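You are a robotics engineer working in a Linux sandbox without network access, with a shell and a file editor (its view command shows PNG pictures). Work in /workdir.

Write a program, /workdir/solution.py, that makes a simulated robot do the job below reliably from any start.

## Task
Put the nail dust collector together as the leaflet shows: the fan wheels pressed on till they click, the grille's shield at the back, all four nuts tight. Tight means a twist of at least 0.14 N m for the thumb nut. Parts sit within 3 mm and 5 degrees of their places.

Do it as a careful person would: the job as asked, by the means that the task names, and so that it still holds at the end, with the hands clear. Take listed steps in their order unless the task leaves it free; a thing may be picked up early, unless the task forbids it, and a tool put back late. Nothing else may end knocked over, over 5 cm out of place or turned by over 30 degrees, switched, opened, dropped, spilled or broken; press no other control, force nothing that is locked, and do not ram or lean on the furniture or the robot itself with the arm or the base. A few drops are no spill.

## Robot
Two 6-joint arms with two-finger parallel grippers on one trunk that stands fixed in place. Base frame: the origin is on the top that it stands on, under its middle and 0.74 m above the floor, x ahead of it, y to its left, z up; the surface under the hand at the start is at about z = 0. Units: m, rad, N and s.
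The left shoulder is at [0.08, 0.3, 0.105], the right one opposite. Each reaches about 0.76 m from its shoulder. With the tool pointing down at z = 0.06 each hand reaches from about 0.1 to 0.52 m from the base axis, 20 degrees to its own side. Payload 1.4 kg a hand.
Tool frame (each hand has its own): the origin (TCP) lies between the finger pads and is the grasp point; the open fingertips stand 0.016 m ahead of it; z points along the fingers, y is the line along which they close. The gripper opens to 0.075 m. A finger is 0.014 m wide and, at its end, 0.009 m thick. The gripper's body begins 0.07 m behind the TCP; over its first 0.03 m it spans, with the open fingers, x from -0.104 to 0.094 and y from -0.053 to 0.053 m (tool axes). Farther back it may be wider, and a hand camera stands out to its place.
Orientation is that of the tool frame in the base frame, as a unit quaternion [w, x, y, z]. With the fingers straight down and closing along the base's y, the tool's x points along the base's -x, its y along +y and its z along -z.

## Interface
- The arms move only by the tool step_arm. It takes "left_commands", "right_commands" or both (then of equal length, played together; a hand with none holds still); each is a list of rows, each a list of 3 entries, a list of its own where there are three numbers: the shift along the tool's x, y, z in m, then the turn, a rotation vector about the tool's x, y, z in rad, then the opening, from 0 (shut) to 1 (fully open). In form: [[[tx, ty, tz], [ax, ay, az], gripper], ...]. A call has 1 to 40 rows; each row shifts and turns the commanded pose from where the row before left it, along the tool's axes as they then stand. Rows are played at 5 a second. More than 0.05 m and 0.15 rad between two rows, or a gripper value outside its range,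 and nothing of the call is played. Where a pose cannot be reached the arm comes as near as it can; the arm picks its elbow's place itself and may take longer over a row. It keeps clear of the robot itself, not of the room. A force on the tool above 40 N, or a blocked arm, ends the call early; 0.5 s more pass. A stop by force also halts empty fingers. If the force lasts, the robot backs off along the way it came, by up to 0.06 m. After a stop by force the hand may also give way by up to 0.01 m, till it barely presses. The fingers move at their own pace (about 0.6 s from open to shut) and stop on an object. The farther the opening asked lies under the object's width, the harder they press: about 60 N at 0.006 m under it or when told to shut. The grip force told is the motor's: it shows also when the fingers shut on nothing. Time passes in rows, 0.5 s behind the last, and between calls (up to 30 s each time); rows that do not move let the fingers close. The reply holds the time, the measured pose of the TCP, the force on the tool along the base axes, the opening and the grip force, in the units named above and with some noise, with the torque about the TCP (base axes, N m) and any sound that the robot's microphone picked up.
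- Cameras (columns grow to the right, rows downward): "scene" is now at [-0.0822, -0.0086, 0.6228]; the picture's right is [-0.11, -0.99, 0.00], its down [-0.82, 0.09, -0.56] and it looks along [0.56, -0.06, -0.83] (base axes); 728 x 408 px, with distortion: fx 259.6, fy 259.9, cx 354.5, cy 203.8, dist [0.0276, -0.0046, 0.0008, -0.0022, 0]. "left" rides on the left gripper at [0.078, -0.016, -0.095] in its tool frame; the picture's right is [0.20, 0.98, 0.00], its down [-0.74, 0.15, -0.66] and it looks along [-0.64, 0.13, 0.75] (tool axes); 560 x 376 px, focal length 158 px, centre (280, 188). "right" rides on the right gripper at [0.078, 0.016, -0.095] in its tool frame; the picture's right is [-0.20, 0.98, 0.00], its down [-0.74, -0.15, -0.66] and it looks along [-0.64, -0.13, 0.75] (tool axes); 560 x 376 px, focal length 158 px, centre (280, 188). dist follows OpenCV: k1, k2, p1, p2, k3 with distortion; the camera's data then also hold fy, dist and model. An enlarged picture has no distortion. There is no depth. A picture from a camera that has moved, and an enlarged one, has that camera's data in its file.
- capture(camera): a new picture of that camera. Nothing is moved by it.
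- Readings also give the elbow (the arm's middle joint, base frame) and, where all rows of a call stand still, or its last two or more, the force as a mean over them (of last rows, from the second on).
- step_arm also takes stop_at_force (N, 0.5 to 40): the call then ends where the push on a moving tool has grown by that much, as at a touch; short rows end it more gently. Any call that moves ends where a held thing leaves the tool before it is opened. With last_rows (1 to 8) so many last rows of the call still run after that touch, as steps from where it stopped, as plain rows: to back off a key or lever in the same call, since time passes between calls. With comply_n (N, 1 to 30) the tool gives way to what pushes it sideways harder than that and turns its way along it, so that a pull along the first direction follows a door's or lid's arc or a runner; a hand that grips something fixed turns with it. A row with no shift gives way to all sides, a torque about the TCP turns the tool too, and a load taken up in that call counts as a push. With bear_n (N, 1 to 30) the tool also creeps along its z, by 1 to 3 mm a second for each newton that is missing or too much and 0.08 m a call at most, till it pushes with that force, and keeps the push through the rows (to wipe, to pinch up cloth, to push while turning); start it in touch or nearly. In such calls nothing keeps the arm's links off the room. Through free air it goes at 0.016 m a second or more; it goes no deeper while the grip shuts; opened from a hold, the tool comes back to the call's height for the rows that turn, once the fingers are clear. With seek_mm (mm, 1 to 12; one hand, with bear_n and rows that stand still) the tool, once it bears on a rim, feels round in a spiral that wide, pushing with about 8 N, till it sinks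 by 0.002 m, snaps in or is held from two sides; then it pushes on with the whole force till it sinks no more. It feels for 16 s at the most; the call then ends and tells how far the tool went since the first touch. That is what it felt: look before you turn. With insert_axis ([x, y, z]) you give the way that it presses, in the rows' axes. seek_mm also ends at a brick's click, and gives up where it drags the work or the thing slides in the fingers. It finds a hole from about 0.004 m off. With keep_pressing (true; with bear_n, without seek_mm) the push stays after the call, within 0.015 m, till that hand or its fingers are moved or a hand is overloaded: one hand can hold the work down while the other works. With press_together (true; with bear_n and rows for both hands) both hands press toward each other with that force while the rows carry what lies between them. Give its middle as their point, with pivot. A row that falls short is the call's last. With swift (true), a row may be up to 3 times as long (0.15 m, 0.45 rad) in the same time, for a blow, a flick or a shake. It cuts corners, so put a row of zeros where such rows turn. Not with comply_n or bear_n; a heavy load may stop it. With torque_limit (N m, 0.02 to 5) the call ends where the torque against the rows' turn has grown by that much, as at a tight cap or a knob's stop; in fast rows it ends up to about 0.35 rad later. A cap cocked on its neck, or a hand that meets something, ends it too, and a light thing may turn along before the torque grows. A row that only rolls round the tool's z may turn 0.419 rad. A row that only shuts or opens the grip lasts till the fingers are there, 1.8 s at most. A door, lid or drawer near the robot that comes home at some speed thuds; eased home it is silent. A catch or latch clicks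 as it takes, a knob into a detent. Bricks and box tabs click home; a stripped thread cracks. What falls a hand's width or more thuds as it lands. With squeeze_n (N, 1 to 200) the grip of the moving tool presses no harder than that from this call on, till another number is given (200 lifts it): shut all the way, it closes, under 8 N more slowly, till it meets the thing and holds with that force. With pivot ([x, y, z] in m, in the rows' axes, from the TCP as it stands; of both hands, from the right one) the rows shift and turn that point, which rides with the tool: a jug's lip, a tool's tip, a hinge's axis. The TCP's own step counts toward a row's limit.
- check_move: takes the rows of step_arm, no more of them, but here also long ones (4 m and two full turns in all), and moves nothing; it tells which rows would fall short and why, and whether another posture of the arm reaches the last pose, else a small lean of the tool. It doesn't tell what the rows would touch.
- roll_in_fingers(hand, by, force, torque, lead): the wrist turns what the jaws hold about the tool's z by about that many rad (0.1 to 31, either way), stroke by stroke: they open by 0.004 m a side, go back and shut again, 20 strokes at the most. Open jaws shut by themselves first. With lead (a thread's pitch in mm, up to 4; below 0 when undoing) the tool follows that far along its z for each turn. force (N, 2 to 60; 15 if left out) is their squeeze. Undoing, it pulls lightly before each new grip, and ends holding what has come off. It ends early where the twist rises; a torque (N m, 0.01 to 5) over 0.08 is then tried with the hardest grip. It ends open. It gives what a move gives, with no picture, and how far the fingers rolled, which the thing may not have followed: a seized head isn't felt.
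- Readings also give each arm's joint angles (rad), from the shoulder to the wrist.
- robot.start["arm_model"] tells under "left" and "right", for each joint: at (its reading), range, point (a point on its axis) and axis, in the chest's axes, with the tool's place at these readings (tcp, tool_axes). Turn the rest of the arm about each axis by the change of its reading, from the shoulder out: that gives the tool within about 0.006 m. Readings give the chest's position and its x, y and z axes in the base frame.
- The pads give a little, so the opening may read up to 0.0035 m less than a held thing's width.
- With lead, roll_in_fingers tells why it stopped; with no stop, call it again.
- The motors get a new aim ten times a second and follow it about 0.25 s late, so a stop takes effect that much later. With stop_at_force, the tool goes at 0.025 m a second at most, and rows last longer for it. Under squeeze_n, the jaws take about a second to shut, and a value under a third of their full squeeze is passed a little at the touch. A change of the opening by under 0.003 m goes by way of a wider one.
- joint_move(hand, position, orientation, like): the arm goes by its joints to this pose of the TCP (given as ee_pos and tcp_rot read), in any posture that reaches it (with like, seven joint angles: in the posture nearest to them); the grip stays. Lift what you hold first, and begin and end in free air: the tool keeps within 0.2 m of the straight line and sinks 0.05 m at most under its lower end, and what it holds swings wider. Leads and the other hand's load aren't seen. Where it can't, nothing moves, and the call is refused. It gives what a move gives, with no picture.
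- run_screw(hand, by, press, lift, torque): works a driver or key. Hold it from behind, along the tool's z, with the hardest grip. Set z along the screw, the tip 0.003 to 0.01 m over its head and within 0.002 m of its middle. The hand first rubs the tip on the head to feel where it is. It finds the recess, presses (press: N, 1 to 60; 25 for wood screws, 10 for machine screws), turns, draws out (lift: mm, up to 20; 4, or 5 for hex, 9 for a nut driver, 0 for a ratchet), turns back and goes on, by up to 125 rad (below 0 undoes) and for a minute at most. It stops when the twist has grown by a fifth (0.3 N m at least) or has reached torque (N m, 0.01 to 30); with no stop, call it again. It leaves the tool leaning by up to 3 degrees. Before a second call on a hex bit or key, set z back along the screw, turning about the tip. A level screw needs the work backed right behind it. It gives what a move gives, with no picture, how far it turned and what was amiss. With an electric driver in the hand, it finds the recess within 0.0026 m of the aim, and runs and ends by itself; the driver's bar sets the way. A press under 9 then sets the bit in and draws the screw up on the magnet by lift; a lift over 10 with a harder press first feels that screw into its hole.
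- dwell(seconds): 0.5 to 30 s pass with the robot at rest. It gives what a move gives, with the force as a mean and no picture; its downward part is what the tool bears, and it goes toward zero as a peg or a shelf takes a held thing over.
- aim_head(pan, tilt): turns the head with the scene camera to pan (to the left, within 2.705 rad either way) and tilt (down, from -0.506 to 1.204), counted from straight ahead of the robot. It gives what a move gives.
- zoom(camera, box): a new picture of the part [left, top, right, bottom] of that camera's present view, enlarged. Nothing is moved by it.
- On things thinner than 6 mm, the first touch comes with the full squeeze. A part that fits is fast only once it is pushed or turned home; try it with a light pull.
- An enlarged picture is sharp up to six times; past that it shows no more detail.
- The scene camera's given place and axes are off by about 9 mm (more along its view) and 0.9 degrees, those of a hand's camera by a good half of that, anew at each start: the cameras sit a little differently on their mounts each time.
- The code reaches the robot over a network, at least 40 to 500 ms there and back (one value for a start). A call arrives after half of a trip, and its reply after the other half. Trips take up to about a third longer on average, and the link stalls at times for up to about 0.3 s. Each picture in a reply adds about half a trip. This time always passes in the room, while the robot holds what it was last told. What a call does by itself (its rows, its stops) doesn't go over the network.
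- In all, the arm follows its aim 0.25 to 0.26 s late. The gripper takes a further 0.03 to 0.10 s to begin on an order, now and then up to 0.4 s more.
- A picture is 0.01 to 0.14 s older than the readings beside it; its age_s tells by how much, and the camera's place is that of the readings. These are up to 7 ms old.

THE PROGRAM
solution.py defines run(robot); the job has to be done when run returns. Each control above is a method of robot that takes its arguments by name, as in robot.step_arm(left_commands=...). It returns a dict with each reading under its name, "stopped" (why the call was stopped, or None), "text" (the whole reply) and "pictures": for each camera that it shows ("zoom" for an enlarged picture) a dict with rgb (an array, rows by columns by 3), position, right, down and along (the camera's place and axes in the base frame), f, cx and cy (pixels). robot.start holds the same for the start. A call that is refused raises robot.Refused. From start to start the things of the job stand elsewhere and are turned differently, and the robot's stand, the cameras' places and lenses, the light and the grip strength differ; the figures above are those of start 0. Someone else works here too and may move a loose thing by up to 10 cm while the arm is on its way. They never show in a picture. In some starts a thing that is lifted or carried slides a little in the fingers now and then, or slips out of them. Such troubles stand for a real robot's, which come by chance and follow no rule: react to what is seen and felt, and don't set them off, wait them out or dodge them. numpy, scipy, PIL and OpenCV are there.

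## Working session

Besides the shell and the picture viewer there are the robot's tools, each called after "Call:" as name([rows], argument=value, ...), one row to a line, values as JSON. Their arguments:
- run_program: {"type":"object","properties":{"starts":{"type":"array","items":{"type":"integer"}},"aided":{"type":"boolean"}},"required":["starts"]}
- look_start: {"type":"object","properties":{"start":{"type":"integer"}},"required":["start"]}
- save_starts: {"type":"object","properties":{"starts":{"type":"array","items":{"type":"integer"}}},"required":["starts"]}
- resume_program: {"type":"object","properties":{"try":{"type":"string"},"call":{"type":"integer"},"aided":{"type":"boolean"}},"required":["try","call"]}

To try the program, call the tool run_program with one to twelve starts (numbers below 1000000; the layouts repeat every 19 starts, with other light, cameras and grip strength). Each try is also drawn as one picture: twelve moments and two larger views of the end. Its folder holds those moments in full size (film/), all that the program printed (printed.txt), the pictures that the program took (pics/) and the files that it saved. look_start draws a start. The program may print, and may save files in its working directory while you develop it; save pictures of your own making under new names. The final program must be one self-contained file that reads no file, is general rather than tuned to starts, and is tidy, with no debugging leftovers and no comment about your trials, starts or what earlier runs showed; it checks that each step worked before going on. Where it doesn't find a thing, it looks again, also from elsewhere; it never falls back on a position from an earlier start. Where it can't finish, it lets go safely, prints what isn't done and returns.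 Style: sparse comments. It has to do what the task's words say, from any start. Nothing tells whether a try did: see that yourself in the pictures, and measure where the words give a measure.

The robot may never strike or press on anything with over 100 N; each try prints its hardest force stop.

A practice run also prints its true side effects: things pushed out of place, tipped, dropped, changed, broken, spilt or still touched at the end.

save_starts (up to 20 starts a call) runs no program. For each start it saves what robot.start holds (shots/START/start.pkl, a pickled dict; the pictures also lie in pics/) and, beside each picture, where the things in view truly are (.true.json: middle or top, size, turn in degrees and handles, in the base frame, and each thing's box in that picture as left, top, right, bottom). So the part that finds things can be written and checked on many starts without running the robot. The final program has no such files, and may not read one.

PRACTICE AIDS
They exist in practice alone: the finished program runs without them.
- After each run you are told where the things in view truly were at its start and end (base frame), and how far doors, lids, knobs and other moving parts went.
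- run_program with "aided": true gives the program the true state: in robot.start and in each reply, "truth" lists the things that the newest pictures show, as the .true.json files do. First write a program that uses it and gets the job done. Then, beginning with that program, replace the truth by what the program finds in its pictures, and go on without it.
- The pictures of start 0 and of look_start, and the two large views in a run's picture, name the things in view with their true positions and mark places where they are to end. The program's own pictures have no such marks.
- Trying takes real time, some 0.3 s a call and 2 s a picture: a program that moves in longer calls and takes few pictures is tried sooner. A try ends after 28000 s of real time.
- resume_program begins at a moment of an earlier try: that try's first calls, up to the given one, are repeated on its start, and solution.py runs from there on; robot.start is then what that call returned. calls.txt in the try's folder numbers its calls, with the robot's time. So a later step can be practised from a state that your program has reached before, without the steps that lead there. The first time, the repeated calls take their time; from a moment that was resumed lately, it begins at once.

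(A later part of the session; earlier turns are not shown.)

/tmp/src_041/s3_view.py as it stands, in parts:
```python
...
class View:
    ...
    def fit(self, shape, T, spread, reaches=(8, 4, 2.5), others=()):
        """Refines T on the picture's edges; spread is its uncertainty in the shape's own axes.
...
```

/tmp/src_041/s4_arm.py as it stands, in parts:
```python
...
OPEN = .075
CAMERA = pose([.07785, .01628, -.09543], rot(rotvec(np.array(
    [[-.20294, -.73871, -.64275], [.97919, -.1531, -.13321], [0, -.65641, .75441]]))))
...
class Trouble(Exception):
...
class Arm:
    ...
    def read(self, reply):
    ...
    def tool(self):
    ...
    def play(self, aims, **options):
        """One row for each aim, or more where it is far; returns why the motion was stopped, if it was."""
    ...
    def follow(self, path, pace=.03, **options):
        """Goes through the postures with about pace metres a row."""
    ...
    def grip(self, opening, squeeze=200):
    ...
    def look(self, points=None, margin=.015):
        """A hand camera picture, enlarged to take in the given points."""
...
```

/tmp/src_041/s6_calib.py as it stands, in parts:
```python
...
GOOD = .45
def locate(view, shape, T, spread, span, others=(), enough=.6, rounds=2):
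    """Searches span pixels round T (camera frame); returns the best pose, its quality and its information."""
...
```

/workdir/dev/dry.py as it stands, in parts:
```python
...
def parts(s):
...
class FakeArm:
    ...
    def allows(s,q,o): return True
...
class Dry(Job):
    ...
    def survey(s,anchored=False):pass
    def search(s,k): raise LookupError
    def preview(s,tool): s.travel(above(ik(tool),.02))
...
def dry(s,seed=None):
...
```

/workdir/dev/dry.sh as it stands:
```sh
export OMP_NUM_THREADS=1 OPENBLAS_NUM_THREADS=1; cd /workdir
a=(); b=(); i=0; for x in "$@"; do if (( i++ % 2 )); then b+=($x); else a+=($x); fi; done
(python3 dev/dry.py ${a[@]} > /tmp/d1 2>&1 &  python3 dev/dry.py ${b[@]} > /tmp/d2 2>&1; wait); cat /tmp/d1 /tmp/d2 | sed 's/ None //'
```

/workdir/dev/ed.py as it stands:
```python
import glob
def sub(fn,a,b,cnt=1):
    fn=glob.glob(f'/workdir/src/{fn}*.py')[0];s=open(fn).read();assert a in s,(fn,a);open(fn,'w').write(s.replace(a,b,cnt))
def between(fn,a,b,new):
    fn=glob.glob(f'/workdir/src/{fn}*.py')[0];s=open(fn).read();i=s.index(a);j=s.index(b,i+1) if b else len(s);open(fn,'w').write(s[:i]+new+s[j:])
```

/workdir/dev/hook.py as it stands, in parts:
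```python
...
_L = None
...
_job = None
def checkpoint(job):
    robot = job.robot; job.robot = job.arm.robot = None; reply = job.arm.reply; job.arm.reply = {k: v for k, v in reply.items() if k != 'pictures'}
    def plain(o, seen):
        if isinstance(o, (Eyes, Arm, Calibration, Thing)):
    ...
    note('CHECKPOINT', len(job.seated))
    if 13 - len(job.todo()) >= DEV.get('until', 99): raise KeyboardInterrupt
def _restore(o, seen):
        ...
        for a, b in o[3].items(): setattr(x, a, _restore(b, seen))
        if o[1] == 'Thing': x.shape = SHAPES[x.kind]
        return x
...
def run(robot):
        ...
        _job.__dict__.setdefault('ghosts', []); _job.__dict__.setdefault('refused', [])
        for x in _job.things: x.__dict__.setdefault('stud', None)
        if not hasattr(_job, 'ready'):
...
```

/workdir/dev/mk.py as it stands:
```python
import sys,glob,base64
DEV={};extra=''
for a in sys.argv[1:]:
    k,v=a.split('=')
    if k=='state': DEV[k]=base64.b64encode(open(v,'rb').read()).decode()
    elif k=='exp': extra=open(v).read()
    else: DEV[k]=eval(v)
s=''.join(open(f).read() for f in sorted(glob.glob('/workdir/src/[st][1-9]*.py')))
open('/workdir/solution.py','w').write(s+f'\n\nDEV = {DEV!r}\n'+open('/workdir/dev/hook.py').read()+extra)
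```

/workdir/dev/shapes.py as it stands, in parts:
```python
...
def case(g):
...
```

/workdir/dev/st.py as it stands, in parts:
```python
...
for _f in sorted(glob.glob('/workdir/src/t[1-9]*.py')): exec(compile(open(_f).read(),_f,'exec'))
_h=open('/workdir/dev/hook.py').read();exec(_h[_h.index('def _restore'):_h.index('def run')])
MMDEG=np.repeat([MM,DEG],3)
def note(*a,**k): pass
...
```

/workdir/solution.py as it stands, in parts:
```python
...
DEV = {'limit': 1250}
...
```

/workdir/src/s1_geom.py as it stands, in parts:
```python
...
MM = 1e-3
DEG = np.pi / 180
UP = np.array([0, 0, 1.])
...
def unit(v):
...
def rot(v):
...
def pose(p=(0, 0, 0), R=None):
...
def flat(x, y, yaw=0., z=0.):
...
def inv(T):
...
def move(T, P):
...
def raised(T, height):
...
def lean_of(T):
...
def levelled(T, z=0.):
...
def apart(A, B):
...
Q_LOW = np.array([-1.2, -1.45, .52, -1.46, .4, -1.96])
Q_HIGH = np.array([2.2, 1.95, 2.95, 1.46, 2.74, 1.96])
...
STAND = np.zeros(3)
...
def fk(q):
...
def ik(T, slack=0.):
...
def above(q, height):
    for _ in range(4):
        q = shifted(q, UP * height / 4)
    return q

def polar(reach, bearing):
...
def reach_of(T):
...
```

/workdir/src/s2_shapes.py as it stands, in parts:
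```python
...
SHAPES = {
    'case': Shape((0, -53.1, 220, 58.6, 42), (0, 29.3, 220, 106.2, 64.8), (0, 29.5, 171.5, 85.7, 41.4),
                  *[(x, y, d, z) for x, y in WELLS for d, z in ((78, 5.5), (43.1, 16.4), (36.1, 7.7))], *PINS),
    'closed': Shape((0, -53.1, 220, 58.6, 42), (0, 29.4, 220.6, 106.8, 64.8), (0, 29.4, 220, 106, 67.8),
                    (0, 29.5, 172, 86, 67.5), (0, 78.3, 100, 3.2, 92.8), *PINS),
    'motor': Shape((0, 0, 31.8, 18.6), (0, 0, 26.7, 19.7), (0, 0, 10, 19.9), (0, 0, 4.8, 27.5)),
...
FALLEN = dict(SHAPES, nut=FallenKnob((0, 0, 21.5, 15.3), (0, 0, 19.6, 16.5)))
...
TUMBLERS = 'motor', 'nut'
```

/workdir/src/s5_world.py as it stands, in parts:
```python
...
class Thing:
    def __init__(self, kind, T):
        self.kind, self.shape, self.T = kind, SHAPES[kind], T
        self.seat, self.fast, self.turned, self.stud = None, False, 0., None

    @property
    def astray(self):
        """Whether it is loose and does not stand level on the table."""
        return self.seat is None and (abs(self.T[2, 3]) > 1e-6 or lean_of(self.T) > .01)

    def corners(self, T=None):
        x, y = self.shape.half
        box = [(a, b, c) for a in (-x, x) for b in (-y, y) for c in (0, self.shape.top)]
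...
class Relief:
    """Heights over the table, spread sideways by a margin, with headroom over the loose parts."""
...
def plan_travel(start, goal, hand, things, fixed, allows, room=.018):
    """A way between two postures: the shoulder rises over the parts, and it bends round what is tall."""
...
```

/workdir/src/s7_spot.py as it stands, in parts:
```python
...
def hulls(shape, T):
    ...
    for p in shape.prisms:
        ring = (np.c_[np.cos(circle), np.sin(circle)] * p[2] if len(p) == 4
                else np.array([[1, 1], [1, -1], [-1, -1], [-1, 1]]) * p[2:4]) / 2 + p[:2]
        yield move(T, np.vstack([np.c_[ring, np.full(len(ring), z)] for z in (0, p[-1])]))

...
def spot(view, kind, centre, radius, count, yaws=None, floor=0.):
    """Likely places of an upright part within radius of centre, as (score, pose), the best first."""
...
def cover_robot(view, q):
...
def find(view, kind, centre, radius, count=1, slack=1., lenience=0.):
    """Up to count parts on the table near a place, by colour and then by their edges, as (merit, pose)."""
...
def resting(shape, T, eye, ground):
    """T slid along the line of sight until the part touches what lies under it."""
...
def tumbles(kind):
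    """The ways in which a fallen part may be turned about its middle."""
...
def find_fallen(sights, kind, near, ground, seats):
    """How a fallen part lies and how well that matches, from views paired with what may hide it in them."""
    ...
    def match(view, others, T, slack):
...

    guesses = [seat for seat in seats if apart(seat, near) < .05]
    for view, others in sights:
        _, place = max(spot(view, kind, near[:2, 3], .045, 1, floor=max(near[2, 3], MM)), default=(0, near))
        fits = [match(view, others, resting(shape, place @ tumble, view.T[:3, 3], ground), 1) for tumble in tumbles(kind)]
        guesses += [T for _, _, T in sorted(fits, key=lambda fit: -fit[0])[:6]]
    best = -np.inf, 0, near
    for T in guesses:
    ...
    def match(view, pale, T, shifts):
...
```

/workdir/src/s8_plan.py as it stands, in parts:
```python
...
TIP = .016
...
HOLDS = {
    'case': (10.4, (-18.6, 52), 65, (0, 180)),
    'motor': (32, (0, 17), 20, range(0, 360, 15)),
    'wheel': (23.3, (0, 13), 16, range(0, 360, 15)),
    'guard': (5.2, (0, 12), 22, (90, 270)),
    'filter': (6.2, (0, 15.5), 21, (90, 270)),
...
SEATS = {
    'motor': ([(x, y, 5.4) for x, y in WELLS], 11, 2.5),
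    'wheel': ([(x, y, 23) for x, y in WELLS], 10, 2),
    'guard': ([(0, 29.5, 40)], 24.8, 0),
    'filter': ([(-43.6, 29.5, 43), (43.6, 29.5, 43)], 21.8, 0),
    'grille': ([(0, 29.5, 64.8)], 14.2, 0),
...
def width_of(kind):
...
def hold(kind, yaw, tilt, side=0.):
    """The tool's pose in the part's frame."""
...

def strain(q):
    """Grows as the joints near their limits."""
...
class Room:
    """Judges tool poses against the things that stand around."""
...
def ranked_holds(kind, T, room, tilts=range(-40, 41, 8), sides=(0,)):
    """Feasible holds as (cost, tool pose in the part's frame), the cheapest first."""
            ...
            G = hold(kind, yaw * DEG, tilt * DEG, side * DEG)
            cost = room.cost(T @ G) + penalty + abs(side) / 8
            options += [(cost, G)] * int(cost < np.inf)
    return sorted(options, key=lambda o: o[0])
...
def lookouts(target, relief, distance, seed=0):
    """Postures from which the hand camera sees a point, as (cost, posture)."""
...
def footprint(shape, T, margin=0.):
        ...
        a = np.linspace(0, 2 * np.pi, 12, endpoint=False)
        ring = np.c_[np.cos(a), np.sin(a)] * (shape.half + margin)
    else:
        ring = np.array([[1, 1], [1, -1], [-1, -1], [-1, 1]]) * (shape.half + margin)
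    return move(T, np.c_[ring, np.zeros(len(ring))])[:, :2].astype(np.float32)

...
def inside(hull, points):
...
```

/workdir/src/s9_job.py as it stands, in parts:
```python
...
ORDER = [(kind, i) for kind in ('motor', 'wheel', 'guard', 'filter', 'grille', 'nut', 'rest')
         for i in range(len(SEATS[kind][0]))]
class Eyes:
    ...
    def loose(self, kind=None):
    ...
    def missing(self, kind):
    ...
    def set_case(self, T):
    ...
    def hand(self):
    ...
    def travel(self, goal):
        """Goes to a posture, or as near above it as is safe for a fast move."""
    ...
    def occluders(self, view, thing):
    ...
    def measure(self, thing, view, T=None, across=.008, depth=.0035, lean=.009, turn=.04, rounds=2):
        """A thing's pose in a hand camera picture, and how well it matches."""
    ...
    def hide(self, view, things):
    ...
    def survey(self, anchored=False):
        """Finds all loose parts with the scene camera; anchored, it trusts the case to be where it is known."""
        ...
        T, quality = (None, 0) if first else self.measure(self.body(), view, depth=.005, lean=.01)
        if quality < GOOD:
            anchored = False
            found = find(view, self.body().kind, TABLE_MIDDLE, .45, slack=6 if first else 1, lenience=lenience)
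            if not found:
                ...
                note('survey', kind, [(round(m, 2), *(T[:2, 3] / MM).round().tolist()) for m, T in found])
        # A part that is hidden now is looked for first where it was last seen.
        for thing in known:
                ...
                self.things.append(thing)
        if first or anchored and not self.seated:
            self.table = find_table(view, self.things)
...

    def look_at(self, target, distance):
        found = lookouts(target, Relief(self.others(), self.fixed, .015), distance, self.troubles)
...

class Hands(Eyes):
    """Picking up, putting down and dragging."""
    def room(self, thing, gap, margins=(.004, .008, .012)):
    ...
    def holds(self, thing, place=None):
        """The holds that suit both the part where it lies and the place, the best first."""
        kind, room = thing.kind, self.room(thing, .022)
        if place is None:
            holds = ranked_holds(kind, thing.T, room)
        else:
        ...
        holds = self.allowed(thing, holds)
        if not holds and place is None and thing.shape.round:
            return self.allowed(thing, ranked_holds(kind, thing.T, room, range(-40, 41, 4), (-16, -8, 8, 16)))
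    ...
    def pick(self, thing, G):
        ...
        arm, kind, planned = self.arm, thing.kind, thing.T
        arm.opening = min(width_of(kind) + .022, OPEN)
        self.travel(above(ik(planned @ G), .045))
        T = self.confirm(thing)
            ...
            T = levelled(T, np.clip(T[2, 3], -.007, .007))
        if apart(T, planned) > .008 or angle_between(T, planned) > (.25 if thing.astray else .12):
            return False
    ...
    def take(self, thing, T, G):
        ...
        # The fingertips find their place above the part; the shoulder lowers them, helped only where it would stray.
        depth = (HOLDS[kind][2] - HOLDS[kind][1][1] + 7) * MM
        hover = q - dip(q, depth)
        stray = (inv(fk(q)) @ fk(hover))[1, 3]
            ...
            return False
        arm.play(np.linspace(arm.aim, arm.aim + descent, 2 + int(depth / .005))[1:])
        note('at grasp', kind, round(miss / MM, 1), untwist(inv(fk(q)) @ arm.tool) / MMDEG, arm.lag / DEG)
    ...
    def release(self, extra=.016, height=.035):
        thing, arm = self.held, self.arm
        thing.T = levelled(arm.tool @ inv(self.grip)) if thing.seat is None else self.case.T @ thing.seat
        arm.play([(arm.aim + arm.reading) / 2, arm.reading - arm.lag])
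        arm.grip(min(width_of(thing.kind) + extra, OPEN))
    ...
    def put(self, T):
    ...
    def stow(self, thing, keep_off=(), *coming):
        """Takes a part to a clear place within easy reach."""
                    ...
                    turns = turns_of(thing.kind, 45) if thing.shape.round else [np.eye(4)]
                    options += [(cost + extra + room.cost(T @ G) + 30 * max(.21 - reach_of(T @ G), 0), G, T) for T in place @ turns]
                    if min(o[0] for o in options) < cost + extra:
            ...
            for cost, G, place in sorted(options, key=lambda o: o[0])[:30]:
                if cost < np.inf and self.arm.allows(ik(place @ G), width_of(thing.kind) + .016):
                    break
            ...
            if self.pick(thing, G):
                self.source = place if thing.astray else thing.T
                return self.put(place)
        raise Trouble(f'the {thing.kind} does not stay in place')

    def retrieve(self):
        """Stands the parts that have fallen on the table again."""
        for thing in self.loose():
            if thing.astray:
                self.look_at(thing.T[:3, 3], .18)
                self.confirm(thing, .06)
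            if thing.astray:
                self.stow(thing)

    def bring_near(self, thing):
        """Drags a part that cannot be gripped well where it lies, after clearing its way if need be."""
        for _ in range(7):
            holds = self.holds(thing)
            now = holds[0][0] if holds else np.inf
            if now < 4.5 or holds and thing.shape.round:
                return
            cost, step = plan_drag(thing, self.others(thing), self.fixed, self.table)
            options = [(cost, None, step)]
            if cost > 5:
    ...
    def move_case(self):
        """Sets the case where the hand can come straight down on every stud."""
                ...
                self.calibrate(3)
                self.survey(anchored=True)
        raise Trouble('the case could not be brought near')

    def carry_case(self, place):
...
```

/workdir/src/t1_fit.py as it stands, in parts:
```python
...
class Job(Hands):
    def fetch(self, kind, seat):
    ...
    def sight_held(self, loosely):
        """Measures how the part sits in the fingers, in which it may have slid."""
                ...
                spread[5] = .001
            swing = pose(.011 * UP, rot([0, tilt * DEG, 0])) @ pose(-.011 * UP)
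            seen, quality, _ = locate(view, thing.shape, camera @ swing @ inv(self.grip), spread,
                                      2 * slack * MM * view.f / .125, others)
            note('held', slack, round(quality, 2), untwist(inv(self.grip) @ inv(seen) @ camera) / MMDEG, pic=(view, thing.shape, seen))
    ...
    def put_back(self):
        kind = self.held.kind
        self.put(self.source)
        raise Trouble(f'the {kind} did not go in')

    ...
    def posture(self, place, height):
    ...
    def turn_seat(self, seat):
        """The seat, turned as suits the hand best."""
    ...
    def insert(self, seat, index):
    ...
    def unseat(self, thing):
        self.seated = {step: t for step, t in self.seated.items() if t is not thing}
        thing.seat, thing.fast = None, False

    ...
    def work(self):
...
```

```bash
cd /workdir; cat > /tmp/p.py <<'EOF'
import sys; sys.path.insert(0,'/workdir/dev')
from ed import *
sub('s7',"""        ring = (np.c_[np.cos(circle), np.sin(circle)] * p[2] if len(p) == 4
                else np.array([[1, 1], [1, -1], [-1, -1], [-1, 1]]) * p[2:4]) / 2 + p[:2]
        yield move(T, np.vstack([np.c_[ring, np.full(len(ring), z)] for z in (0, p[-1])]))""",
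"""        rim = (np.c_[np.cos(circle), np.sin(circle)] * p[2] if len(p) == 4
               else np.array([[1, 1], [1, -1], [-1, -1], [-1, 1]]) * p[2:4]) / 2 + p[:2]
        yield move(T, np.vstack([np.c_[rim, np.full(len(rim), z)] for z in (0, p[-1])]))""")
sub('s8',"""        ring = np.c_[np.cos(a), np.sin(a)] * (shape.half + margin)
    else:
        ring = np.array([[1, 1], [1, -1], [-1, -1], [-1, 1]]) * (shape.half + margin)
    return move(T, np.c_[ring, np.zeros(len(ring))])[:, :2].astype(np.float32)""",
"""        rim = np.c_[np.cos(a), np.sin(a)] * (shape.half + margin)
    else:
        rim = np.array([[1, 1], [1, -1], [-1, -1], [-1, 1]]) * (shape.half + margin)
    return move(T, np.c_[rim, np.zeros(len(rim))])[:, :2].astype(np.float32)""")
sub('s7',"""    guesses = [seat for seat in seats if apart(seat, near) < .05]
    for view, others in sights:
        _, place = max(spot(view, kind, near[:2, 3], .045, 1, floor=max(near[2, 3], MM)), default=(0, near))
        fits = [match(view, others, resting(shape, place @ tumble, view.T[:3, 3], ground), 1) for tumble in tumbles(kind)]
        guesses += [T for _, _, T in sorted(fits, key=lambda fit: -fit[0])[:6]]
""","""    guesses = []
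    for view, others in sights:
        for _, place in spot(view, kind, near[:2, 3], .045, 1, floor=max(near[2, 3], MM)):
            fits = [match(view, others, resting(shape, place @ tumble, view.T[:3, 3], ground), 1) for tumble in tumbles(kind)]
            guesses += [T for _, _, T in sorted(fits, key=lambda fit: -fit[0])[:6]]
            guesses += [seat for seat in seats if apart(seat, place) < .03]
""")
sub('s5',"""self.seat, self.fast, self.turned, self.stud = None, False, 0., None
""","""self.seat, self.fast, self.turned, self.stud = None, False, 0., None
        self.doubtful = False
""")
sub('s5',"""    def corners(self, T=None):""","""    @property
    def middle(self):
        return move(self.T, self.shape.top / 2 * UP)

    def corners(self, T=None):""")
sub('s8',"""def strain(q):""","""def righted(G):
    \"\"\"A hold with its tilt cut down to what the hand can do at the table; the part tips the rest of the way.\"\"\"
    tilt = np.arctan2(G[2, 0], -G[2, 2])
    return swung(G, np.clip(tilt, -28 * DEG, 28 * DEG) - tilt)


def swung(G, angle):
    \"\"\"A hold turned about the line between the pads.\"\"\"
    return G @ pose((TIP - .005) * UP, rot([0, angle, 0])) @ pose((.005 - TIP) * UP)


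def strain(q):""")
sub('t1',"""            swing = pose(.011 * UP, rot([0, tilt * DEG, 0])) @ pose(-.011 * UP)
            seen, quality, _ = locate(view, thing.shape, camera @ swing @ inv(self.grip), spread,
""","""            seen, quality, _ = locate(view, thing.shape, camera @ inv(swung(self.grip, tilt * DEG)), spread,
""")
sub('s9',"""        if quality < GOOD:
            anchored = False
""","""        if quality < GOOD and any(t.doubtful and t.astray for t in known):
            T, anchored = self.case.T, False
        elif quality < GOOD:
            anchored = False
""")
between('s9',"""        # A part that is hidden now""","""        if first or anchored and not""","""        for thing in self.loose():
            fell = thing.kind in TUMBLERS and any(t.doubtful and t.kind == thing.kind for t in known)
            thing.doubtful = fell and all(t.doubtful or apart(t.T, thing.T) > .012 for t in known)
        # A part that is hidden now is looked for first where it was last seen.
        for thing in sorted(known, key=lambda t: t.doubtful):
            clear = all(apart(thing.T, t.T) > t.shape.half.min() + .01 for t in self.things)
            if self.missing(thing.kind) > 0 and (clear or thing.doubtful):
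                self.things.append(thing)
""")
between('s9',"""    def look_at(self""","""class Hands""",'''    def look_at(self, target, distance, unlike=None):
        def cost(lookout):
            shift = np.inf if unlike is None else np.linalg.norm((fk(lookout[1]) @ CAMERA - unlike)[:3, 3])
            return lookout[0] + .1 * np.abs(lookout[1] - self.arm.q).sum() + 30 * max(.11 - shift, 0)
        found = lookouts(target, Relief(self.others(), self.fixed, .015), distance, self.troubles)
        if not found:
            raise Trouble('no posture gives a view')
        self.travel(min(found, key=cost)[1])

    def examine(self, thing):
        """Looks from two sides at a part that may have fallen; returns whether it is there."""
        kind, sights = thing.kind, []
        for _ in range(2):
            self.look_at(thing.middle, .15 + thing.shape.half.max(), sights[0][0].T if sights else None)
            view = self.arm.look(thing.corners(), .04)
            self.hide(view, [t for t in self.others(thing) if t.kind == kind])
            sights.append((view, self.occluders(view, thing)))
        near = pose(thing.middle - thing.shape.top / 2 * UP)
        seats = [self.case.T @ pose(np.array(seat) * MM) for seat in SEATS[kind][0]]
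        T, quality = find_fallen(sights, kind, near, Relief(self.others(thing)), seats)
        for view, _ in sights: note('examine', kind, round(quality, 2), near[:3, 3] / MM, T[:3, 3] / MM, round(lean_of(T) / DEG), pic=(view, FALLEN[kind], inv(view.T) @ T))
        if quality > .4:
            thing.doubtful = lean_of(T) > (20 if kind in TUMBLERS else 8) * DEG or T[2, 3] > .01
            thing.shape, thing.T = (FALLEN[kind], T) if thing.doubtful else (SHAPES[kind], levelled(T))
        return quality > .4

    def confirm(self, thing):
        """Measures a loose part from here; where it has been moved, it is looked for round about."""
        close = self.arm.look(thing.corners(), .02)
        T, quality = self.measure(thing, close)
        if thing.astray:
            thing.T = T if quality > .3 else thing.T
            return thing.T
        if thing.kind == 'grille' and quality < .75:
            # From afar, its shield may seem to be on the other side.
            T, quality = max((T, quality), self.measure(thing, close, thing.T @ flat(0, 0, np.pi)), key=lambda m: m[1])
        if quality < GOOD:
            view = self.arm.look()
            self.hide(view, self.others(thing))
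            found = find(view, thing.kind, thing.T[:2, 3], .13)
            note('refind', thing.kind, [(round(m, 2), *(T[:2, 3] / MM).round().tolist()) for m, T in found], pic=(view, thing.shape, inv(view.T) @ (found[0][1] if found else thing.T)))
            if not found and thing is not self.case:
                self.things.remove(thing)
                self.ghosts.append(thing)
            if not found:
                raise Trouble(f'the {thing.kind} is not where it was')
            T = found[0][1]
        if thing is self.case:
            self.set_case(T)
        thing.T = levelled(T)
        return T

    def hiding_places(self):
        """First where the scene camera cannot see, then everywhere else."""
        middle = self.case.T[:2, 3]
        rest = [polar(r, b) for r, b in ((.2, 1.6), (.36, 1.2), (.3, .5), (.3, -.4), (.5, 0), (.6, -.35))]
        return [polar(.12, -.3), middle + unit(middle - self.eye[:2, 3]) * .15, *rest, middle]

    def search(self, kind, places):
        """Looks round with the hand camera for a part that stands, then for one that has fallen."""
        suspects, ground = [], Relief(self.others())
        for place in places:
            try:
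                self.look_at(np.r_[place, .01], .26)
            except Trouble:
                continue
            view = self.arm.look()
            cover_robot(view, self.arm.q)
            self.hide(view, [self.leaflet, *[t for t in self.others() if t.kind == kind]])
            suspects += [(score, resting(SHAPES[kind], T, view.T[:3, 3], ground))
                         for score, T in spot(view, kind, place, .17, 2, floor=.03)]
            self.hide(view, self.others())
            found = find(view, kind, place, .17, count=self.missing(kind))
            note('search', kind, place / MM, [(round(m, 2), *(T[:2, 3] / MM).round().tolist()) for m, T in found], [(round(m, 2), *(T[:3, 3] / MM).round().tolist()) for m, T in suspects[-2:]], pic=(view, SHAPES[kind], inv(view.T) @ (found[0][1] if found else flat(*place))))
            self.things += [Thing(kind, levelled(T)) for _, T in found]
            if found:
                return True
        suspects = [T for _, T in sorted(suspects, key=lambda s: -s[0]) if inside(self.table, [T[:2, 3]])]
        for _ in range(3):
            if suspects:
                thing = Thing(kind, suspects[0])
                suspects = [T for T in suspects if apart(T, thing.T) > .035]
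                with suppress(Trouble):
                    if self.examine(thing):
                        self.things.append(thing)
                        return True
        return False


''')
sub('s9',"""        kind, room = thing.kind, self.room(thing, .022)
        if place is None:
""","""        kind, room = thing.kind, self.room(thing, thing.leeway)
        if thing.astray:
            tilts = range(-160, 161, 8) if kind in TUMBLERS else range(-40, 41, 8)
            holds = ranked_holds(kind, thing.T, self.room(thing, thing.leeway, (.002, .005, .008)), tilts)
        elif place is None:
""")
sub('s5',"""    @property
    def middle(self):""","""    @property
    def leeway(self):
        \"\"\"How much wider than the part the fingers open.\"\"\"
        return .016 if self.astray else .022

    @property
    def middle(self):""")
sub('s8',"""            cost = room.cost(T @ G) + penalty + abs(side) / 8
""","""            # A fallen part is taken with the pads side by side.
            slant = 0 if side else abs((T @ G)[2, 1])
            cost = room.cost(T @ G) + penalty + abs(side) / 8 + 8 * slant if slant < .45 else np.inf
""")
sub('s9',"if not holds and place is None and thing.shape.round:","if not holds and place is None and thing.shape.round and not thing.astray:")
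sub('s9',"arm.opening = min(width_of(kind) + .022, OPEN)\n        self.travel(above(ik(planned","arm.opening = min(width_of(kind) + thing.leeway, OPEN)\n        self.travel(above(ik(planned")
sub('s9',"> (.25 if thing.astray else .12):","> .12:")
sub('s9',"""        depth = (HOLDS[kind][2] - HOLDS[kind][1][1] + 7) * MM
""","""        depth = .025 if lean_of(T) > .3 else (HOLDS[kind][2] - HOLDS[kind][1][1] + 7) * MM
""")
sub('s9',"""        arm.play(np.linspace(arm.aim, arm.aim + descent""","""        thing.doubtful = True
        arm.play(np.linspace(arm.aim, arm.aim + descent""")
sub('s9',"""        thing, arm = self.held, self.arm
        thing.T = levelled""","""        thing, arm = self.held, self.arm
        thing.doubtful = thing.astray
        thing.T = levelled""")
sub('s9',"""room.cost(T @ G) + 30 * max(.21 - reach_of(T @ G), 0), G, T) for T in place @ turns]""","""room.cost(tool) + 30 * max(.21 - reach_of(tool), 0), G, T)
                                for T in place @ turns for tool in [T @ set_down(G)]]""")
sub('s9',"""        for _ in range(4):
            self.bring_near(thing)
            places""","""        set_down = righted if thing.astray else np.copy
        for _ in range(4):
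            if not thing.astray:
                self.bring_near(thing)
            places""")
sub('s9',"self.arm.allows(ik(place @ G), width_of(thing.kind) + .016)","self.arm.allows(ik(place @ set_down(G)), width_of(thing.kind) + .016)")
sub('s9',"""                self.source = place if thing.astray else thing.T
""","""                self.source, self.grip = place if thing.astray else thing.T, set_down(self.grip)
""")
between('s9',"    def retrieve(self):","    def bring_near",'''    def retrieve(self):
        """Finds the parts that may have fallen, and stands them on the table again."""
        for _ in range(8):
            thing = next((t for t in self.loose() if t.doubtful), None)
            if thing is None:
                return
            if not self.examine(thing):
                self.things.remove(thing)
                self.search(thing.kind, [thing.middle[:2]])
            elif thing.astray:
                self.stow(thing)
        raise Trouble('a fallen part cannot be stood up')

''')
sub('t1',"""        for _ in range(7):
            if not self.loose(kind):
                self.survey()
            if not self.loose(kind):
                self.search(kind)
            self.retrieve()
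""","""        for _ in range(8):
            self.retrieve()
            if not self.loose(kind):
                self.survey()
            if not self.loose(kind):
                if not self.search(kind, self.hiding_places()):
                    raise Trouble(f'no {kind} is in sight')
                continue
""")
sub('t1',"""        kind = self.held.kind
        self.put(self.source)
        raise Trouble(f'the {kind} did not go in')""","""        thing = self.held
        self.put(self.source)
        thing.doubtful = True
        raise Trouble(f'the {thing.kind} did not go in')""")
sub('t1',"thing.seat, thing.fast = None, False","thing.seat, thing.fast, thing.doubtful = None, False, True")
sub('t1',"""        self.survey(anchored=True)
        self.move_case()""","""        self.survey(anchored=True)
        self.retrieve()
        self.move_case()""")
EOF
python3 /tmp/p.py; cat src/s1_geom.py | sed -n 1,110p; cat dev/st.py
```

```text
"""Assembles the nail dust collector with the right arm."""
import re
from contextlib import suppress
from functools import cached_property
from itertools import islice, product

import cv2
import numpy as np

MM = 1e-3
DEG = np.pi / 180
UP = np.array([0, 0, 1.])


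# ---------------------------------------------------------------- geometry

def unit(v):
    v = np.asarray(v, float)
    return v / np.maximum(np.linalg.norm(v, axis=-1, keepdims=True), 1e-12)


def skew(v):
    return np.array([[0, -v[2], v[1]], [v[2], 0, -v[0]], [-v[1], v[0], 0]])


def rot(v):
    return cv2.Rodrigues(np.asarray(v, float))[0]


def rotvec(R):
    v = np.array([R[2, 1] - R[1, 2], R[0, 2] - R[2, 0], R[1, 0] - R[0, 1]]) / 2
    sine, cosine = np.linalg.norm(v), (np.trace(R) - 1) / 2
    return v * np.arctan2(sine, cosine) / max(sine, 1e-12) if cosine > -.9 else cv2.Rodrigues(R)[0].ravel()


def pose(p=(0, 0, 0), R=None):
    T = np.eye(4)
    T[:3, 3] = p
    if R is not None:
        T[:3, :3] = R
    return T


def flat(x, y, yaw=0., z=0.):
    return pose([x, y, z], rot([0, 0, yaw]))


def inv(T):
    return pose(-T[:3, :3].T @ T[:3, 3], T[:3, :3].T)


def move(T, P):
    return np.asarray(P, float) @ T[:3, :3].T + T[:3, 3]


def twist(x):
    return pose(x[:3], rot(x[3:6]))


def untwist(T):
    return np.r_[T[:3, 3], rotvec(T[:3, :3])]


def adjoint(T):
    R = T[:3, :3]
    return np.block([[R, skew(T[:3, 3]) @ R], [np.zeros((3, 3)), R]])


def raised(T, height):
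    return pose(height * UP) @ T


def yaw_of(T):
    return np.arctan2(T[1, 0] - T[0, 1], T[0, 0] + T[1, 1])


def lean_of(T):
    return np.arccos(np.clip(T[2, 2], -1, 1))


def levelled(T, z=0.):
    return flat(T[0, 3], T[1, 3], yaw_of(T), z)


def on_level(T, eye, level):
    """A small part seen at T, slid along the line of sight to the height of another pose and turned like it."""
    middle = .01 * UP
    a, b = move(inv(level), eye), move(inv(level) @ T, middle)
    return level @ pose(a + (b - a) * (a[2] - middle[2]) / (a[2] - b[2]) - middle)


def wrap(angle, period=2 * np.pi):
    return (angle + period / 2) % period - period / 2


def angle_between(A, B):
    return np.linalg.norm(rotvec(A[:3, :3].T @ B[:3, :3]))


def apart(A, B):
    return np.linalg.norm(A[:2, 3] - B[:2, 3])


# ---------------------------------------------------------------- kinematics of the right arm

FOOT = np.array([.06, -.3])
JOINT_POINTS = np.array([[.06, -.3, .064], [.08, -.3, .105], [.08, -.3, .369],
                         [.325, -.3, .429], [.3989, -.3, .429], [.4343, -.3, .429]])
JOINT_AXES = np.array([[0, 0, 1.], [0, 1, 0], [0, 1, 0], [0, 1, 0], [0, 0, -1], [1, 0, 0]])
Q_ZERO = np.array([0, 0, 1, 0, 1, 0]) * np.pi / 2
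from lib import *
import zlib
for _f in sorted(glob.glob('/workdir/src/t[1-9]*.py')): exec(compile(open(_f).read(),_f,'exec'))
_h=open('/workdir/dev/hook.py').read();exec(_h[_h.index('def _restore'):_h.index('def run')])
MMDEG=np.repeat([MM,DEG],3)
def note(*a,**k): pass
def state(fn):
    n,s,w=pickle.loads(zlib.decompress(open(fn,'rb').read()));j=_restore(s,{});j.calibration.apply();return j
def replay(run,k):
    log,views=pickle.load(open(run+'/log.pkl','rb'));_,n,T,f,c,seen,gap,mount=[v for v in views if v[0]==k][0]
    calls=[l[0] for l in log if l[1] in('zoom','capture')];fns=sorted(glob.glob(run+'/pics/*.png'),key=lambda x:int(x.split('/')[-1].split('_')[0]))[-len(calls):]
    fn=fns[max(i for i,c in enumerate(calls) if c<=n)]
    v=View(load(fn));v.T=T
    for side in (-1, 1):
        v.cover(move(inv(mount), np.array([(x, side * (gap / MM / 2 + y), z) for z, xs, ys in ((18, (-9, 9), (0, 5)), (-20, (-45, 14), (0, 10)), (-66, (-70, 17), (0, 27))) for x in xs for y in ys]) * MM))
    return v,seen,[l for l in log if l[0]<=n and 'right_ee_pos' in l[3]][-1][3]

def truth(run,k,name):
    log,views=pickle.load(open(run+'/log.pkl','rb'));n=[v for v in views if v[0]==k][0][1]
    r=[l for l in log if l[0]<=n and l[1] in('zoom','capture')][-1][3]
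    return [t for t in r['truth'] if t['name'].endswith(name)]
def overlay(v,shape,T,others=(),gamma=1):
    im=np.clip((v.rgb/np.percentile(v.rgb,99.5))**gamma*255,0,255).astype(np.uint8)
    if T is not None:
        for p in v.visible(shape,T,others,5)[1]: cv2.circle(im,tuple(np.rint(p*16).astype(int)),9,(255,0,0),-1,cv2.LINE_AA,4)
    return im
def sheet(ims,cols=3,fn='view/a.png'):
    ims=list(ims)+[0*ims[0]]*(-len(ims)%cols)
    cv2.imwrite('/workdir/'+fn,np.vstack([np.hstack(ims[i:i+cols]) for i in range(0,len(ims),cols)])[...,::-1])
```

```bash
cd /workdir; cat > dev/e22.py <<'EOF'


def experiment(job):
    global ORDER
    random = np.random.default_rng(int(job.robot.start['pictures']['scene']['rgb'].astype(np.int64).sum()))
    menu = [('motor', 0)] * 6 + [('nut', 0)] * 6 + [('motor', 1)] * 2 + [('nut', 1)] * 2 + [('wheel', 1), ('filter', 1), ('guard', 1), ('rest', 1), ('wheel', 0)]
    plan = [menu[random.integers(len(menu))] for _ in range(12)]
    note('SCENARIO', plan)
    state = dict(dropped=None, lost=set())
    def todo(self): return plan or []
    def step(self, kind, over_case):
        arm, seat = self.arm, pose(np.array(SEATS[kind][0][random.integers(len(SEATS[kind][0]))]) * MM)
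        if state['dropped']:
            self.retrieve()
            if self.missing(kind) > state['missing']:
                note('FULL SEARCH', self.search(kind, self.hiding_places())); self.retrieve()
            note('RESULT', kind, over_case, 'missing', self.missing(kind) - state['missing'], [t.T[:2, 3] / MM for t in self.loose(kind)])
            state['dropped'] = None; plan.pop(0)
            self.survey()
            note('TRUTH', [(t['centre'], t.get('foot_top_z')) for t in _L.log[-1][3].get('truth', []) if t['name'].endswith(kind)])
            return
        self.fetch(kind, seat)
        state['missing'] = self.missing(kind)
        arm.shift(UP * .03); self.sight_held(True)
        goal = above(self.posture(self.case.T @ self.turn_seat(seat), 0), max(.088 - seat[2, 3], .03))
        path = plan_travel(arm.target, goal, self.hand(), self.others(), self.fixed, arm.allows_path)
        area = cv2.convexHull(footprint(self.case.shape, self.case.T, .01))
        ok = [i for i, q in enumerate(path) if i and inside(area, [(fk(q) @ inv(self.grip))[:2, 3]]) == bool(over_case)] or [1]
        arm.follow(list(path[:random.choice(ok) + 1]))
        if not over_case and kind in TUMBLERS:
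            for _ in range(40):
                T = raised(arm.tool, max(.075 - arm.tool[2, 3], 0)) @ pose(R=rot([*random.uniform(-1, 1, 2), 0]))
                q = ik(T)
                if q is not None and lean_of(T @ inv(self.grip)) > (.95 if kind == 'motor' else .6) and np.abs(q - arm.q).max() < 1.6 and Room(self.others(), self.fixed, .03).cost(T) < 9:
                    self.travel(q); break
        T = arm.tool @ inv(self.grip)
        note('DROP', kind, over_case, (inv(self.case.T) @ T)[:3, 3] / MM, T[:3, 3] / MM, 'lean', round(lean_of(T) / DEG))
        arm.grip(width_of(kind) + .008); arm.shift(UP * .02); arm.grip(0)
        state['dropped'] = 1
        raise Trouble('dropped for a test')
    Job.step, Job.todo = step, todo
    job.work()
EOF
python3 - <<'EOF'
import re
s=open('/workdir/dev/hook.py').read()
s=s.replace("for x in _job.things: x.__dict__.setdefault('stud', None)","for x in _job.things: x.__dict__.setdefault('stud', None); x.__dict__.setdefault('doubtful', False)")
s=s.replace("if o[1] == 'Thing': x.shape = SHAPES[x.kind]","if o[1] == 'Thing': x.shape = SHAPES[x.kind]; x.__dict__.setdefault('doubtful', False)")
s=s.replace("if 13 - len(job.todo()) >= DEV.get('until', 99)","if 13 - len(job.todo()) >= DEV.get('until', 99)")
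open('/workdir/dev/hook.py','w').write(s)
s=open('/workdir/dev/dry.py').read()
s=s.replace("def search(s,k): raise LookupError","def search(s,k,p): raise LookupError\n    def hiding_places(s): return []")
open('/workdir/dev/dry.py','w').write(s)
EOF
cat > dev/u18.py <<'EOF'
import os,sys; os.chdir('/workdir'); sys.path.insert(0,'dev')
from dry import *
r=np.random.default_rng(1)
for s in (0,5,10):
  for kind,lean,z in (('nut',44,.006),('nut',90,.0108),('nut',180,.0165),('motor',90,.016),('motor',145,.0245),('wheel',12,.03),('guard',10,.05)):
    j=Dry(parts(s));t=j.loose(kind)[0];t0=time.time()
    xy=t.T[:2,3] if z<.028 else move(j.case.T,[0,-.04,0])[:2]
    t.T=flat(*xy,r.uniform(0,6),z+(.03 if z>.028 else 0))@pose(R=rot([lean*DEG,0,0]));t.shape=FALLEN[kind]
    h=j.holds(t)
    out=[(round(c,1),round(np.arctan2(G[2,0],-G[2,2])/DEG),round(np.arccos(-(t.T@G)[2,2])/DEG)) for c,G in h[:3]]
    def pick(t,G): j.held,j.grip=t,G; return True
    j.pick=pick
    try: j.stow(t); res='ok'
    except Trouble as e: res=e
    print(s,kind,lean,round(reach_of(t.T),2),out,res,round(time.time()-t0),flush=True)
EOF
timeout 550 python3 dev/u18.py
```

```text
0 nut 44 0.33 [(np.float64(8.0), -24, 22), (np.float64(8.1), -48, 4), (np.float64(8.5), -40, 11)] ok 1
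0 nut 90 0.37 [(np.float64(15.5), 96, 6), (np.float64(16.5), 104, 14), (np.float64(18.7), 112, 22)] ok 1
0 nut 180 0.33 [(np.float64(22.8), 160, 20), (np.float64(23.7), -160, 20), (np.float64(23.7), -160, 20)] ok 2
0 motor 90 0.39 [(np.float64(10.3), 48, 42), (np.float64(11.3), 56, 34), (np.float64(12.3), 64, 26)] ok 1
0 motor 145 0.37 [(np.float64(17.3), -136, 9), (np.float64(17.9), -144, 1), (np.float64(18.9), -152, 7)] ok 1
0 wheel 12 0.27 [(np.float64(3.1), -16, 8), (np.float64(3.4), -16, 11), (np.float64(3.5), -16, 5)] ok 1
0 guard 10 0.45 [(np.float64(0.3), 0, 10), (np.float64(1.0), -8, 18), (np.float64(2.0), -16, 26)] ok 1
5 nut 44 0.37 [(np.float64(7.5), -32, 12), (np.float64(7.8), -40, 4), (np.float64(8.5), -40, 11)] ok 1
5 nut 90 0.37 [(np.float64(12.2), -80, 10), (np.float64(13.2), -88, 2), (np.float64(14.2), -96, 6)] ok 1
5 nut 180 0.37 [(np.float64(22.8), 160, 20), (np.float64(23.6), -160, 20), (np.float64(23.7), -160, 20)] ok 2
5 motor 90 0.35 [(np.float64(11.0), -88, 2), (np.float64(12.0), -96, 6), (np.float64(12.0), 48, 42)] ok 1
5 motor 145 0.35 [(np.float64(16.7), -128, 17), (np.float64(16.8), -136, 9), (np.float64(17.8), -144, 1)] ok 1
5 wheel 12 0.29 [(np.float64(6.0), -40, 28), (np.float64(6.1), -32, 20), (np.float64(6.1), -32, 21)] ok 1
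5 guard 10 0.43 [(np.float64(2.0), -16, 26)] ok 1
10 nut 44 0.33 [(np.float64(7.0), -40, 4), (np.float64(7.7), -32, 15), (np.float64(8.0), -48, 4)] ok 1
10 nut 90 0.33 [(np.float64(12.8), -80, 10), (np.float64(13.1), -88, 2), (np.float64(14.1), -96, 6)] ok 1
10 nut 180 0.33 [(np.float64(22.0), 160, 20), (np.float64(22.0), 160, 20), (np.float64(22.1), 160, 20)] ok 2
10 motor 90 0.37 [(np.float64(11.6), -88, 2), (np.float64(11.8), -96, 6), (np.float64(12.8), -104, 14)] ok 1
10 motor 145 0.37 [(np.float64(19.9), -160, 15), (np.float64(20.1), -152, 10), (np.float64(20.4), -152, 7)] ok 2
10 wheel 12 0.27 [(np.float64(5.0), -32, 20), (np.float64(5.5), -32, 21), (np.float64(6.0), -40, 28)] ok 1
10 guard 10 0.39 [(np.float64(1.3), -8, 18), (np.float64(2.0), -16, 26)] ok 1
```

```bash
cd /workdir; cat > dev/u19.py <<'EOF'
import os,sys; os.chdir('/workdir'); sys.path.insert(0,'dev')
from st import *
STAND[:]=0
room=Room([],np.zeros(Relief.SIZE,np.float32),.038,(.002,.005,.008))
print(Q_LOW,Q_HIGH)
for reach in (.25,.32,.40):
  for yaw in range(-180,180,30):
    T=flat(*polar(reach,0),0,.0018)
    print(reach,yaw,' '.join(f'{c:4.1f}' if c<99 else '  - ' for t in range(-48,49,8) for c in [room.cost(T@hold('nut',yaw*DEG,t*DEG))]))
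EOF
python3 dev/u19.py; sed -n 110,210p src/s1_geom.py | grep -n -A16 "def hand_points"
```

```text
[-1.2  -1.45  0.52 -1.46  0.4  -1.96] [2.2  1.95 2.95 1.46 2.74 1.96]
0.25 -180   -    -    -    -    -    -    -    -    -    -    -    -    - 
0.25 -150   -    -    -    -    -    -    -    -    -    -    -    -    - 
0.25 -120   -    -    -    -    -    -   1.9  0.9  0.4  0.2   -    -    - 
0.25 -90   -    -   0.9  0.3  0.2  0.2  0.2  0.2  0.2  0.2   -    -    - 
0.25 -60   -   0.2  0.2  0.2  0.2  0.1  0.1  0.1  0.1  0.1   -    -    - 
0.25 -30   -   0.4  0.2  0.1  0.1  0.1  0.1  0.1  0.1  0.1   -    -    - 
0.25 0   -   0.7  0.2  0.0  0.0  0.0  0.0  0.0  0.0  0.0   -    -    - 
0.25 30   -   0.4  0.2  0.1  0.1  0.1  0.1  0.1  0.1  0.1   -    -    - 
0.25 60   -   0.2  0.2  0.2  0.2  0.1  0.1  0.1  0.1  0.1   -    -    - 
0.25 90   -    -   0.9  0.3  0.2  0.2  0.2  0.2  0.2  0.2   -    -    - 
0.25 120   -    -    -    -    -    -   1.9  0.9  0.4  0.2   -    -    - 
0.25 150   -    -    -    -    -    -    -    -    -    -    -    -    - 
0.32 -180   -    -    -    -    -    -    -    -    -    -    -    -    - 
0.32 -150   -    -    -    -    -    -    -    -    -    -    -    -    - 
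0.32 -120   -    -    -    -    -    -    -   1.5  0.9  0.5   -    -    - 
0.32 -90   -   1.4  0.6  0.3  0.2  0.2  0.2  0.2  0.2  0.2   -    -    - 
0.32 -60   -   0.2  0.2  0.2  0.2  0.1  0.1  0.1  0.1  0.1   -    -    - 
0.32 -30   -   0.1  0.1  0.1  0.1  0.1  0.1  0.1  0.1  1.7   -    -    - 
0.32 0   -   0.1  0.0  0.0  0.0  0.0  0.0  0.0  0.1   -    -    -    - 
0.32 30   -   0.1  0.1  0.1  0.1  0.1  0.1  0.1  0.1  1.7   -    -    - 
0.32 60   -   0.2  0.2  0.2  0.2  0.1  0.1  0.1  0.1  0.1   -    -    - 
0.32 90   -   1.4  0.6  0.3  0.2  0.2  0.2  0.2  0.2  0.2   -    -    - 
0.32 120   -    -    -    -    -    -    -   1.5  0.9  0.5   -    -    - 
0.32 150   -    -    -    -    -    -    -    -    -    -    -    -    - 
0.4 -180   -    -    -    -    -    -    -    -    -    -    -    -    - 
0.4 -150   -    -    -    -    -    -    -    -    -    -    -    -    - 
0.4 -120   -    -    -    -    -    -    -   2.0  1.4  1.0   -    -    - 
0.4 -90   -   0.9  0.4  0.2  0.2  0.2  0.2  0.2  0.2  0.2   -    -    - 
0.4 -60   -   0.2  0.2  0.2  0.2  0.2  0.1  0.1  0.3   -    -    -    - 
0.4 -30   -   0.1  0.1  0.1  0.1  0.1  0.1  0.3   -    -    -    -    - 
0.4 0   -   0.0  0.0  0.0  0.0  0.0  0.0  0.9   -    -    -    -    - 
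0.4 30   -   0.1  0.1  0.1  0.1  0.1  0.1  0.3   -    -    -    -    - 
0.4 60   -   0.2  0.2  0.2  0.2  0.2  0.1  0.1  0.3   -    -    -    - 
0.4 90   -   0.9  0.4  0.2  0.2  0.2  0.2  0.2  0.2  0.2   -    -    - 
0.4 120   -    -    -    -    -    -    -   2.0  1.4  1.0   -    -    - 
0.4 150   -    -    -    -    -    -    -    -    -    -    -    -    - 
91:def hand_points(gap):
92-    """Points on the surface of the fingers, the gripper's body and its camera, in the tool frame."""
93-    points = []
94-    for s, back, thick in FINGER:
95-        for side, y in product((-1, 1), gap / MM / 2 + np.linspace(0, thick, 2 + (thick > 10))):
96-            points += [(x, side * y, 16 - s) for x in np.linspace(-back, 7 + s * .08, int(back / 7) + 2)]
97-            points += [(8 + s * .08, side * y, 8 - s * 1.1)]
98-    points += [(x, y, z) for x in (-104, -75, -45, -15, 16) for y in (-53, -26, 0, 26, 53) for z in (-70, -100)]
99-    points += [(x, y, z) for x in (45, 70, 96) for y in (-3, 37) for z in (-84, -120)]
100-    points += [(x - 44, y, z) for x, y in ((38, 0), (0, 38), (-38, 0), (0, -38)) for z in (-135, -175)]
101-    return np.array(points) * MM
```

```bash
cd /workdir; python3 - <<'EOF'
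import sys; sys.path.insert(0,'/workdir/dev')
from ed import *
sub('s8',"np.clip(tilt, -28 * DEG, 28 * DEG)","np.clip(tilt, -36 * DEG, 20 * DEG)")
EOF
python3 dev/mk.py limit=1250 exp=dev/e22.py; python3 -m pyflakes solution.py 2>&1 | head; python3 -c "import solution"; bash dev/dry.sh 0 3 4 6 | tail
```

```text
python3.13: No module named pyflakes
0 stow-whe stow-nut stow-nut stow-nut drag-gua(8 q1=-0.42 t20) drag-fil(4 q1=-0.33 t5) drag-fil(18 q1=-0.26 t35) drag-res(20 q1=-0.16 t40) 49s
4 stow-whe stow-nut stow-nut drag-fil(20 q1=-0.30 t35) drag-res(22 q1=-0.21 t45) 33s
3 stow-whe stow-mot stow-nut drag-fil(14 q1=-0.26 t15) stow-fil stow-gri drag-gua(26 q1=-0.52 t45) drag-fil(26 q1=-0.32 t45) turns:15 drag-res(24 q1=-0.27 t55) 54s
6 stow-nut stow-nut stow-mot stow-fil drag-gua(14 q1=-0.44 t55) drag-fil(22 q1=-0.13 t30) drag-res(30 q1=-0.34 t65) 26s
```

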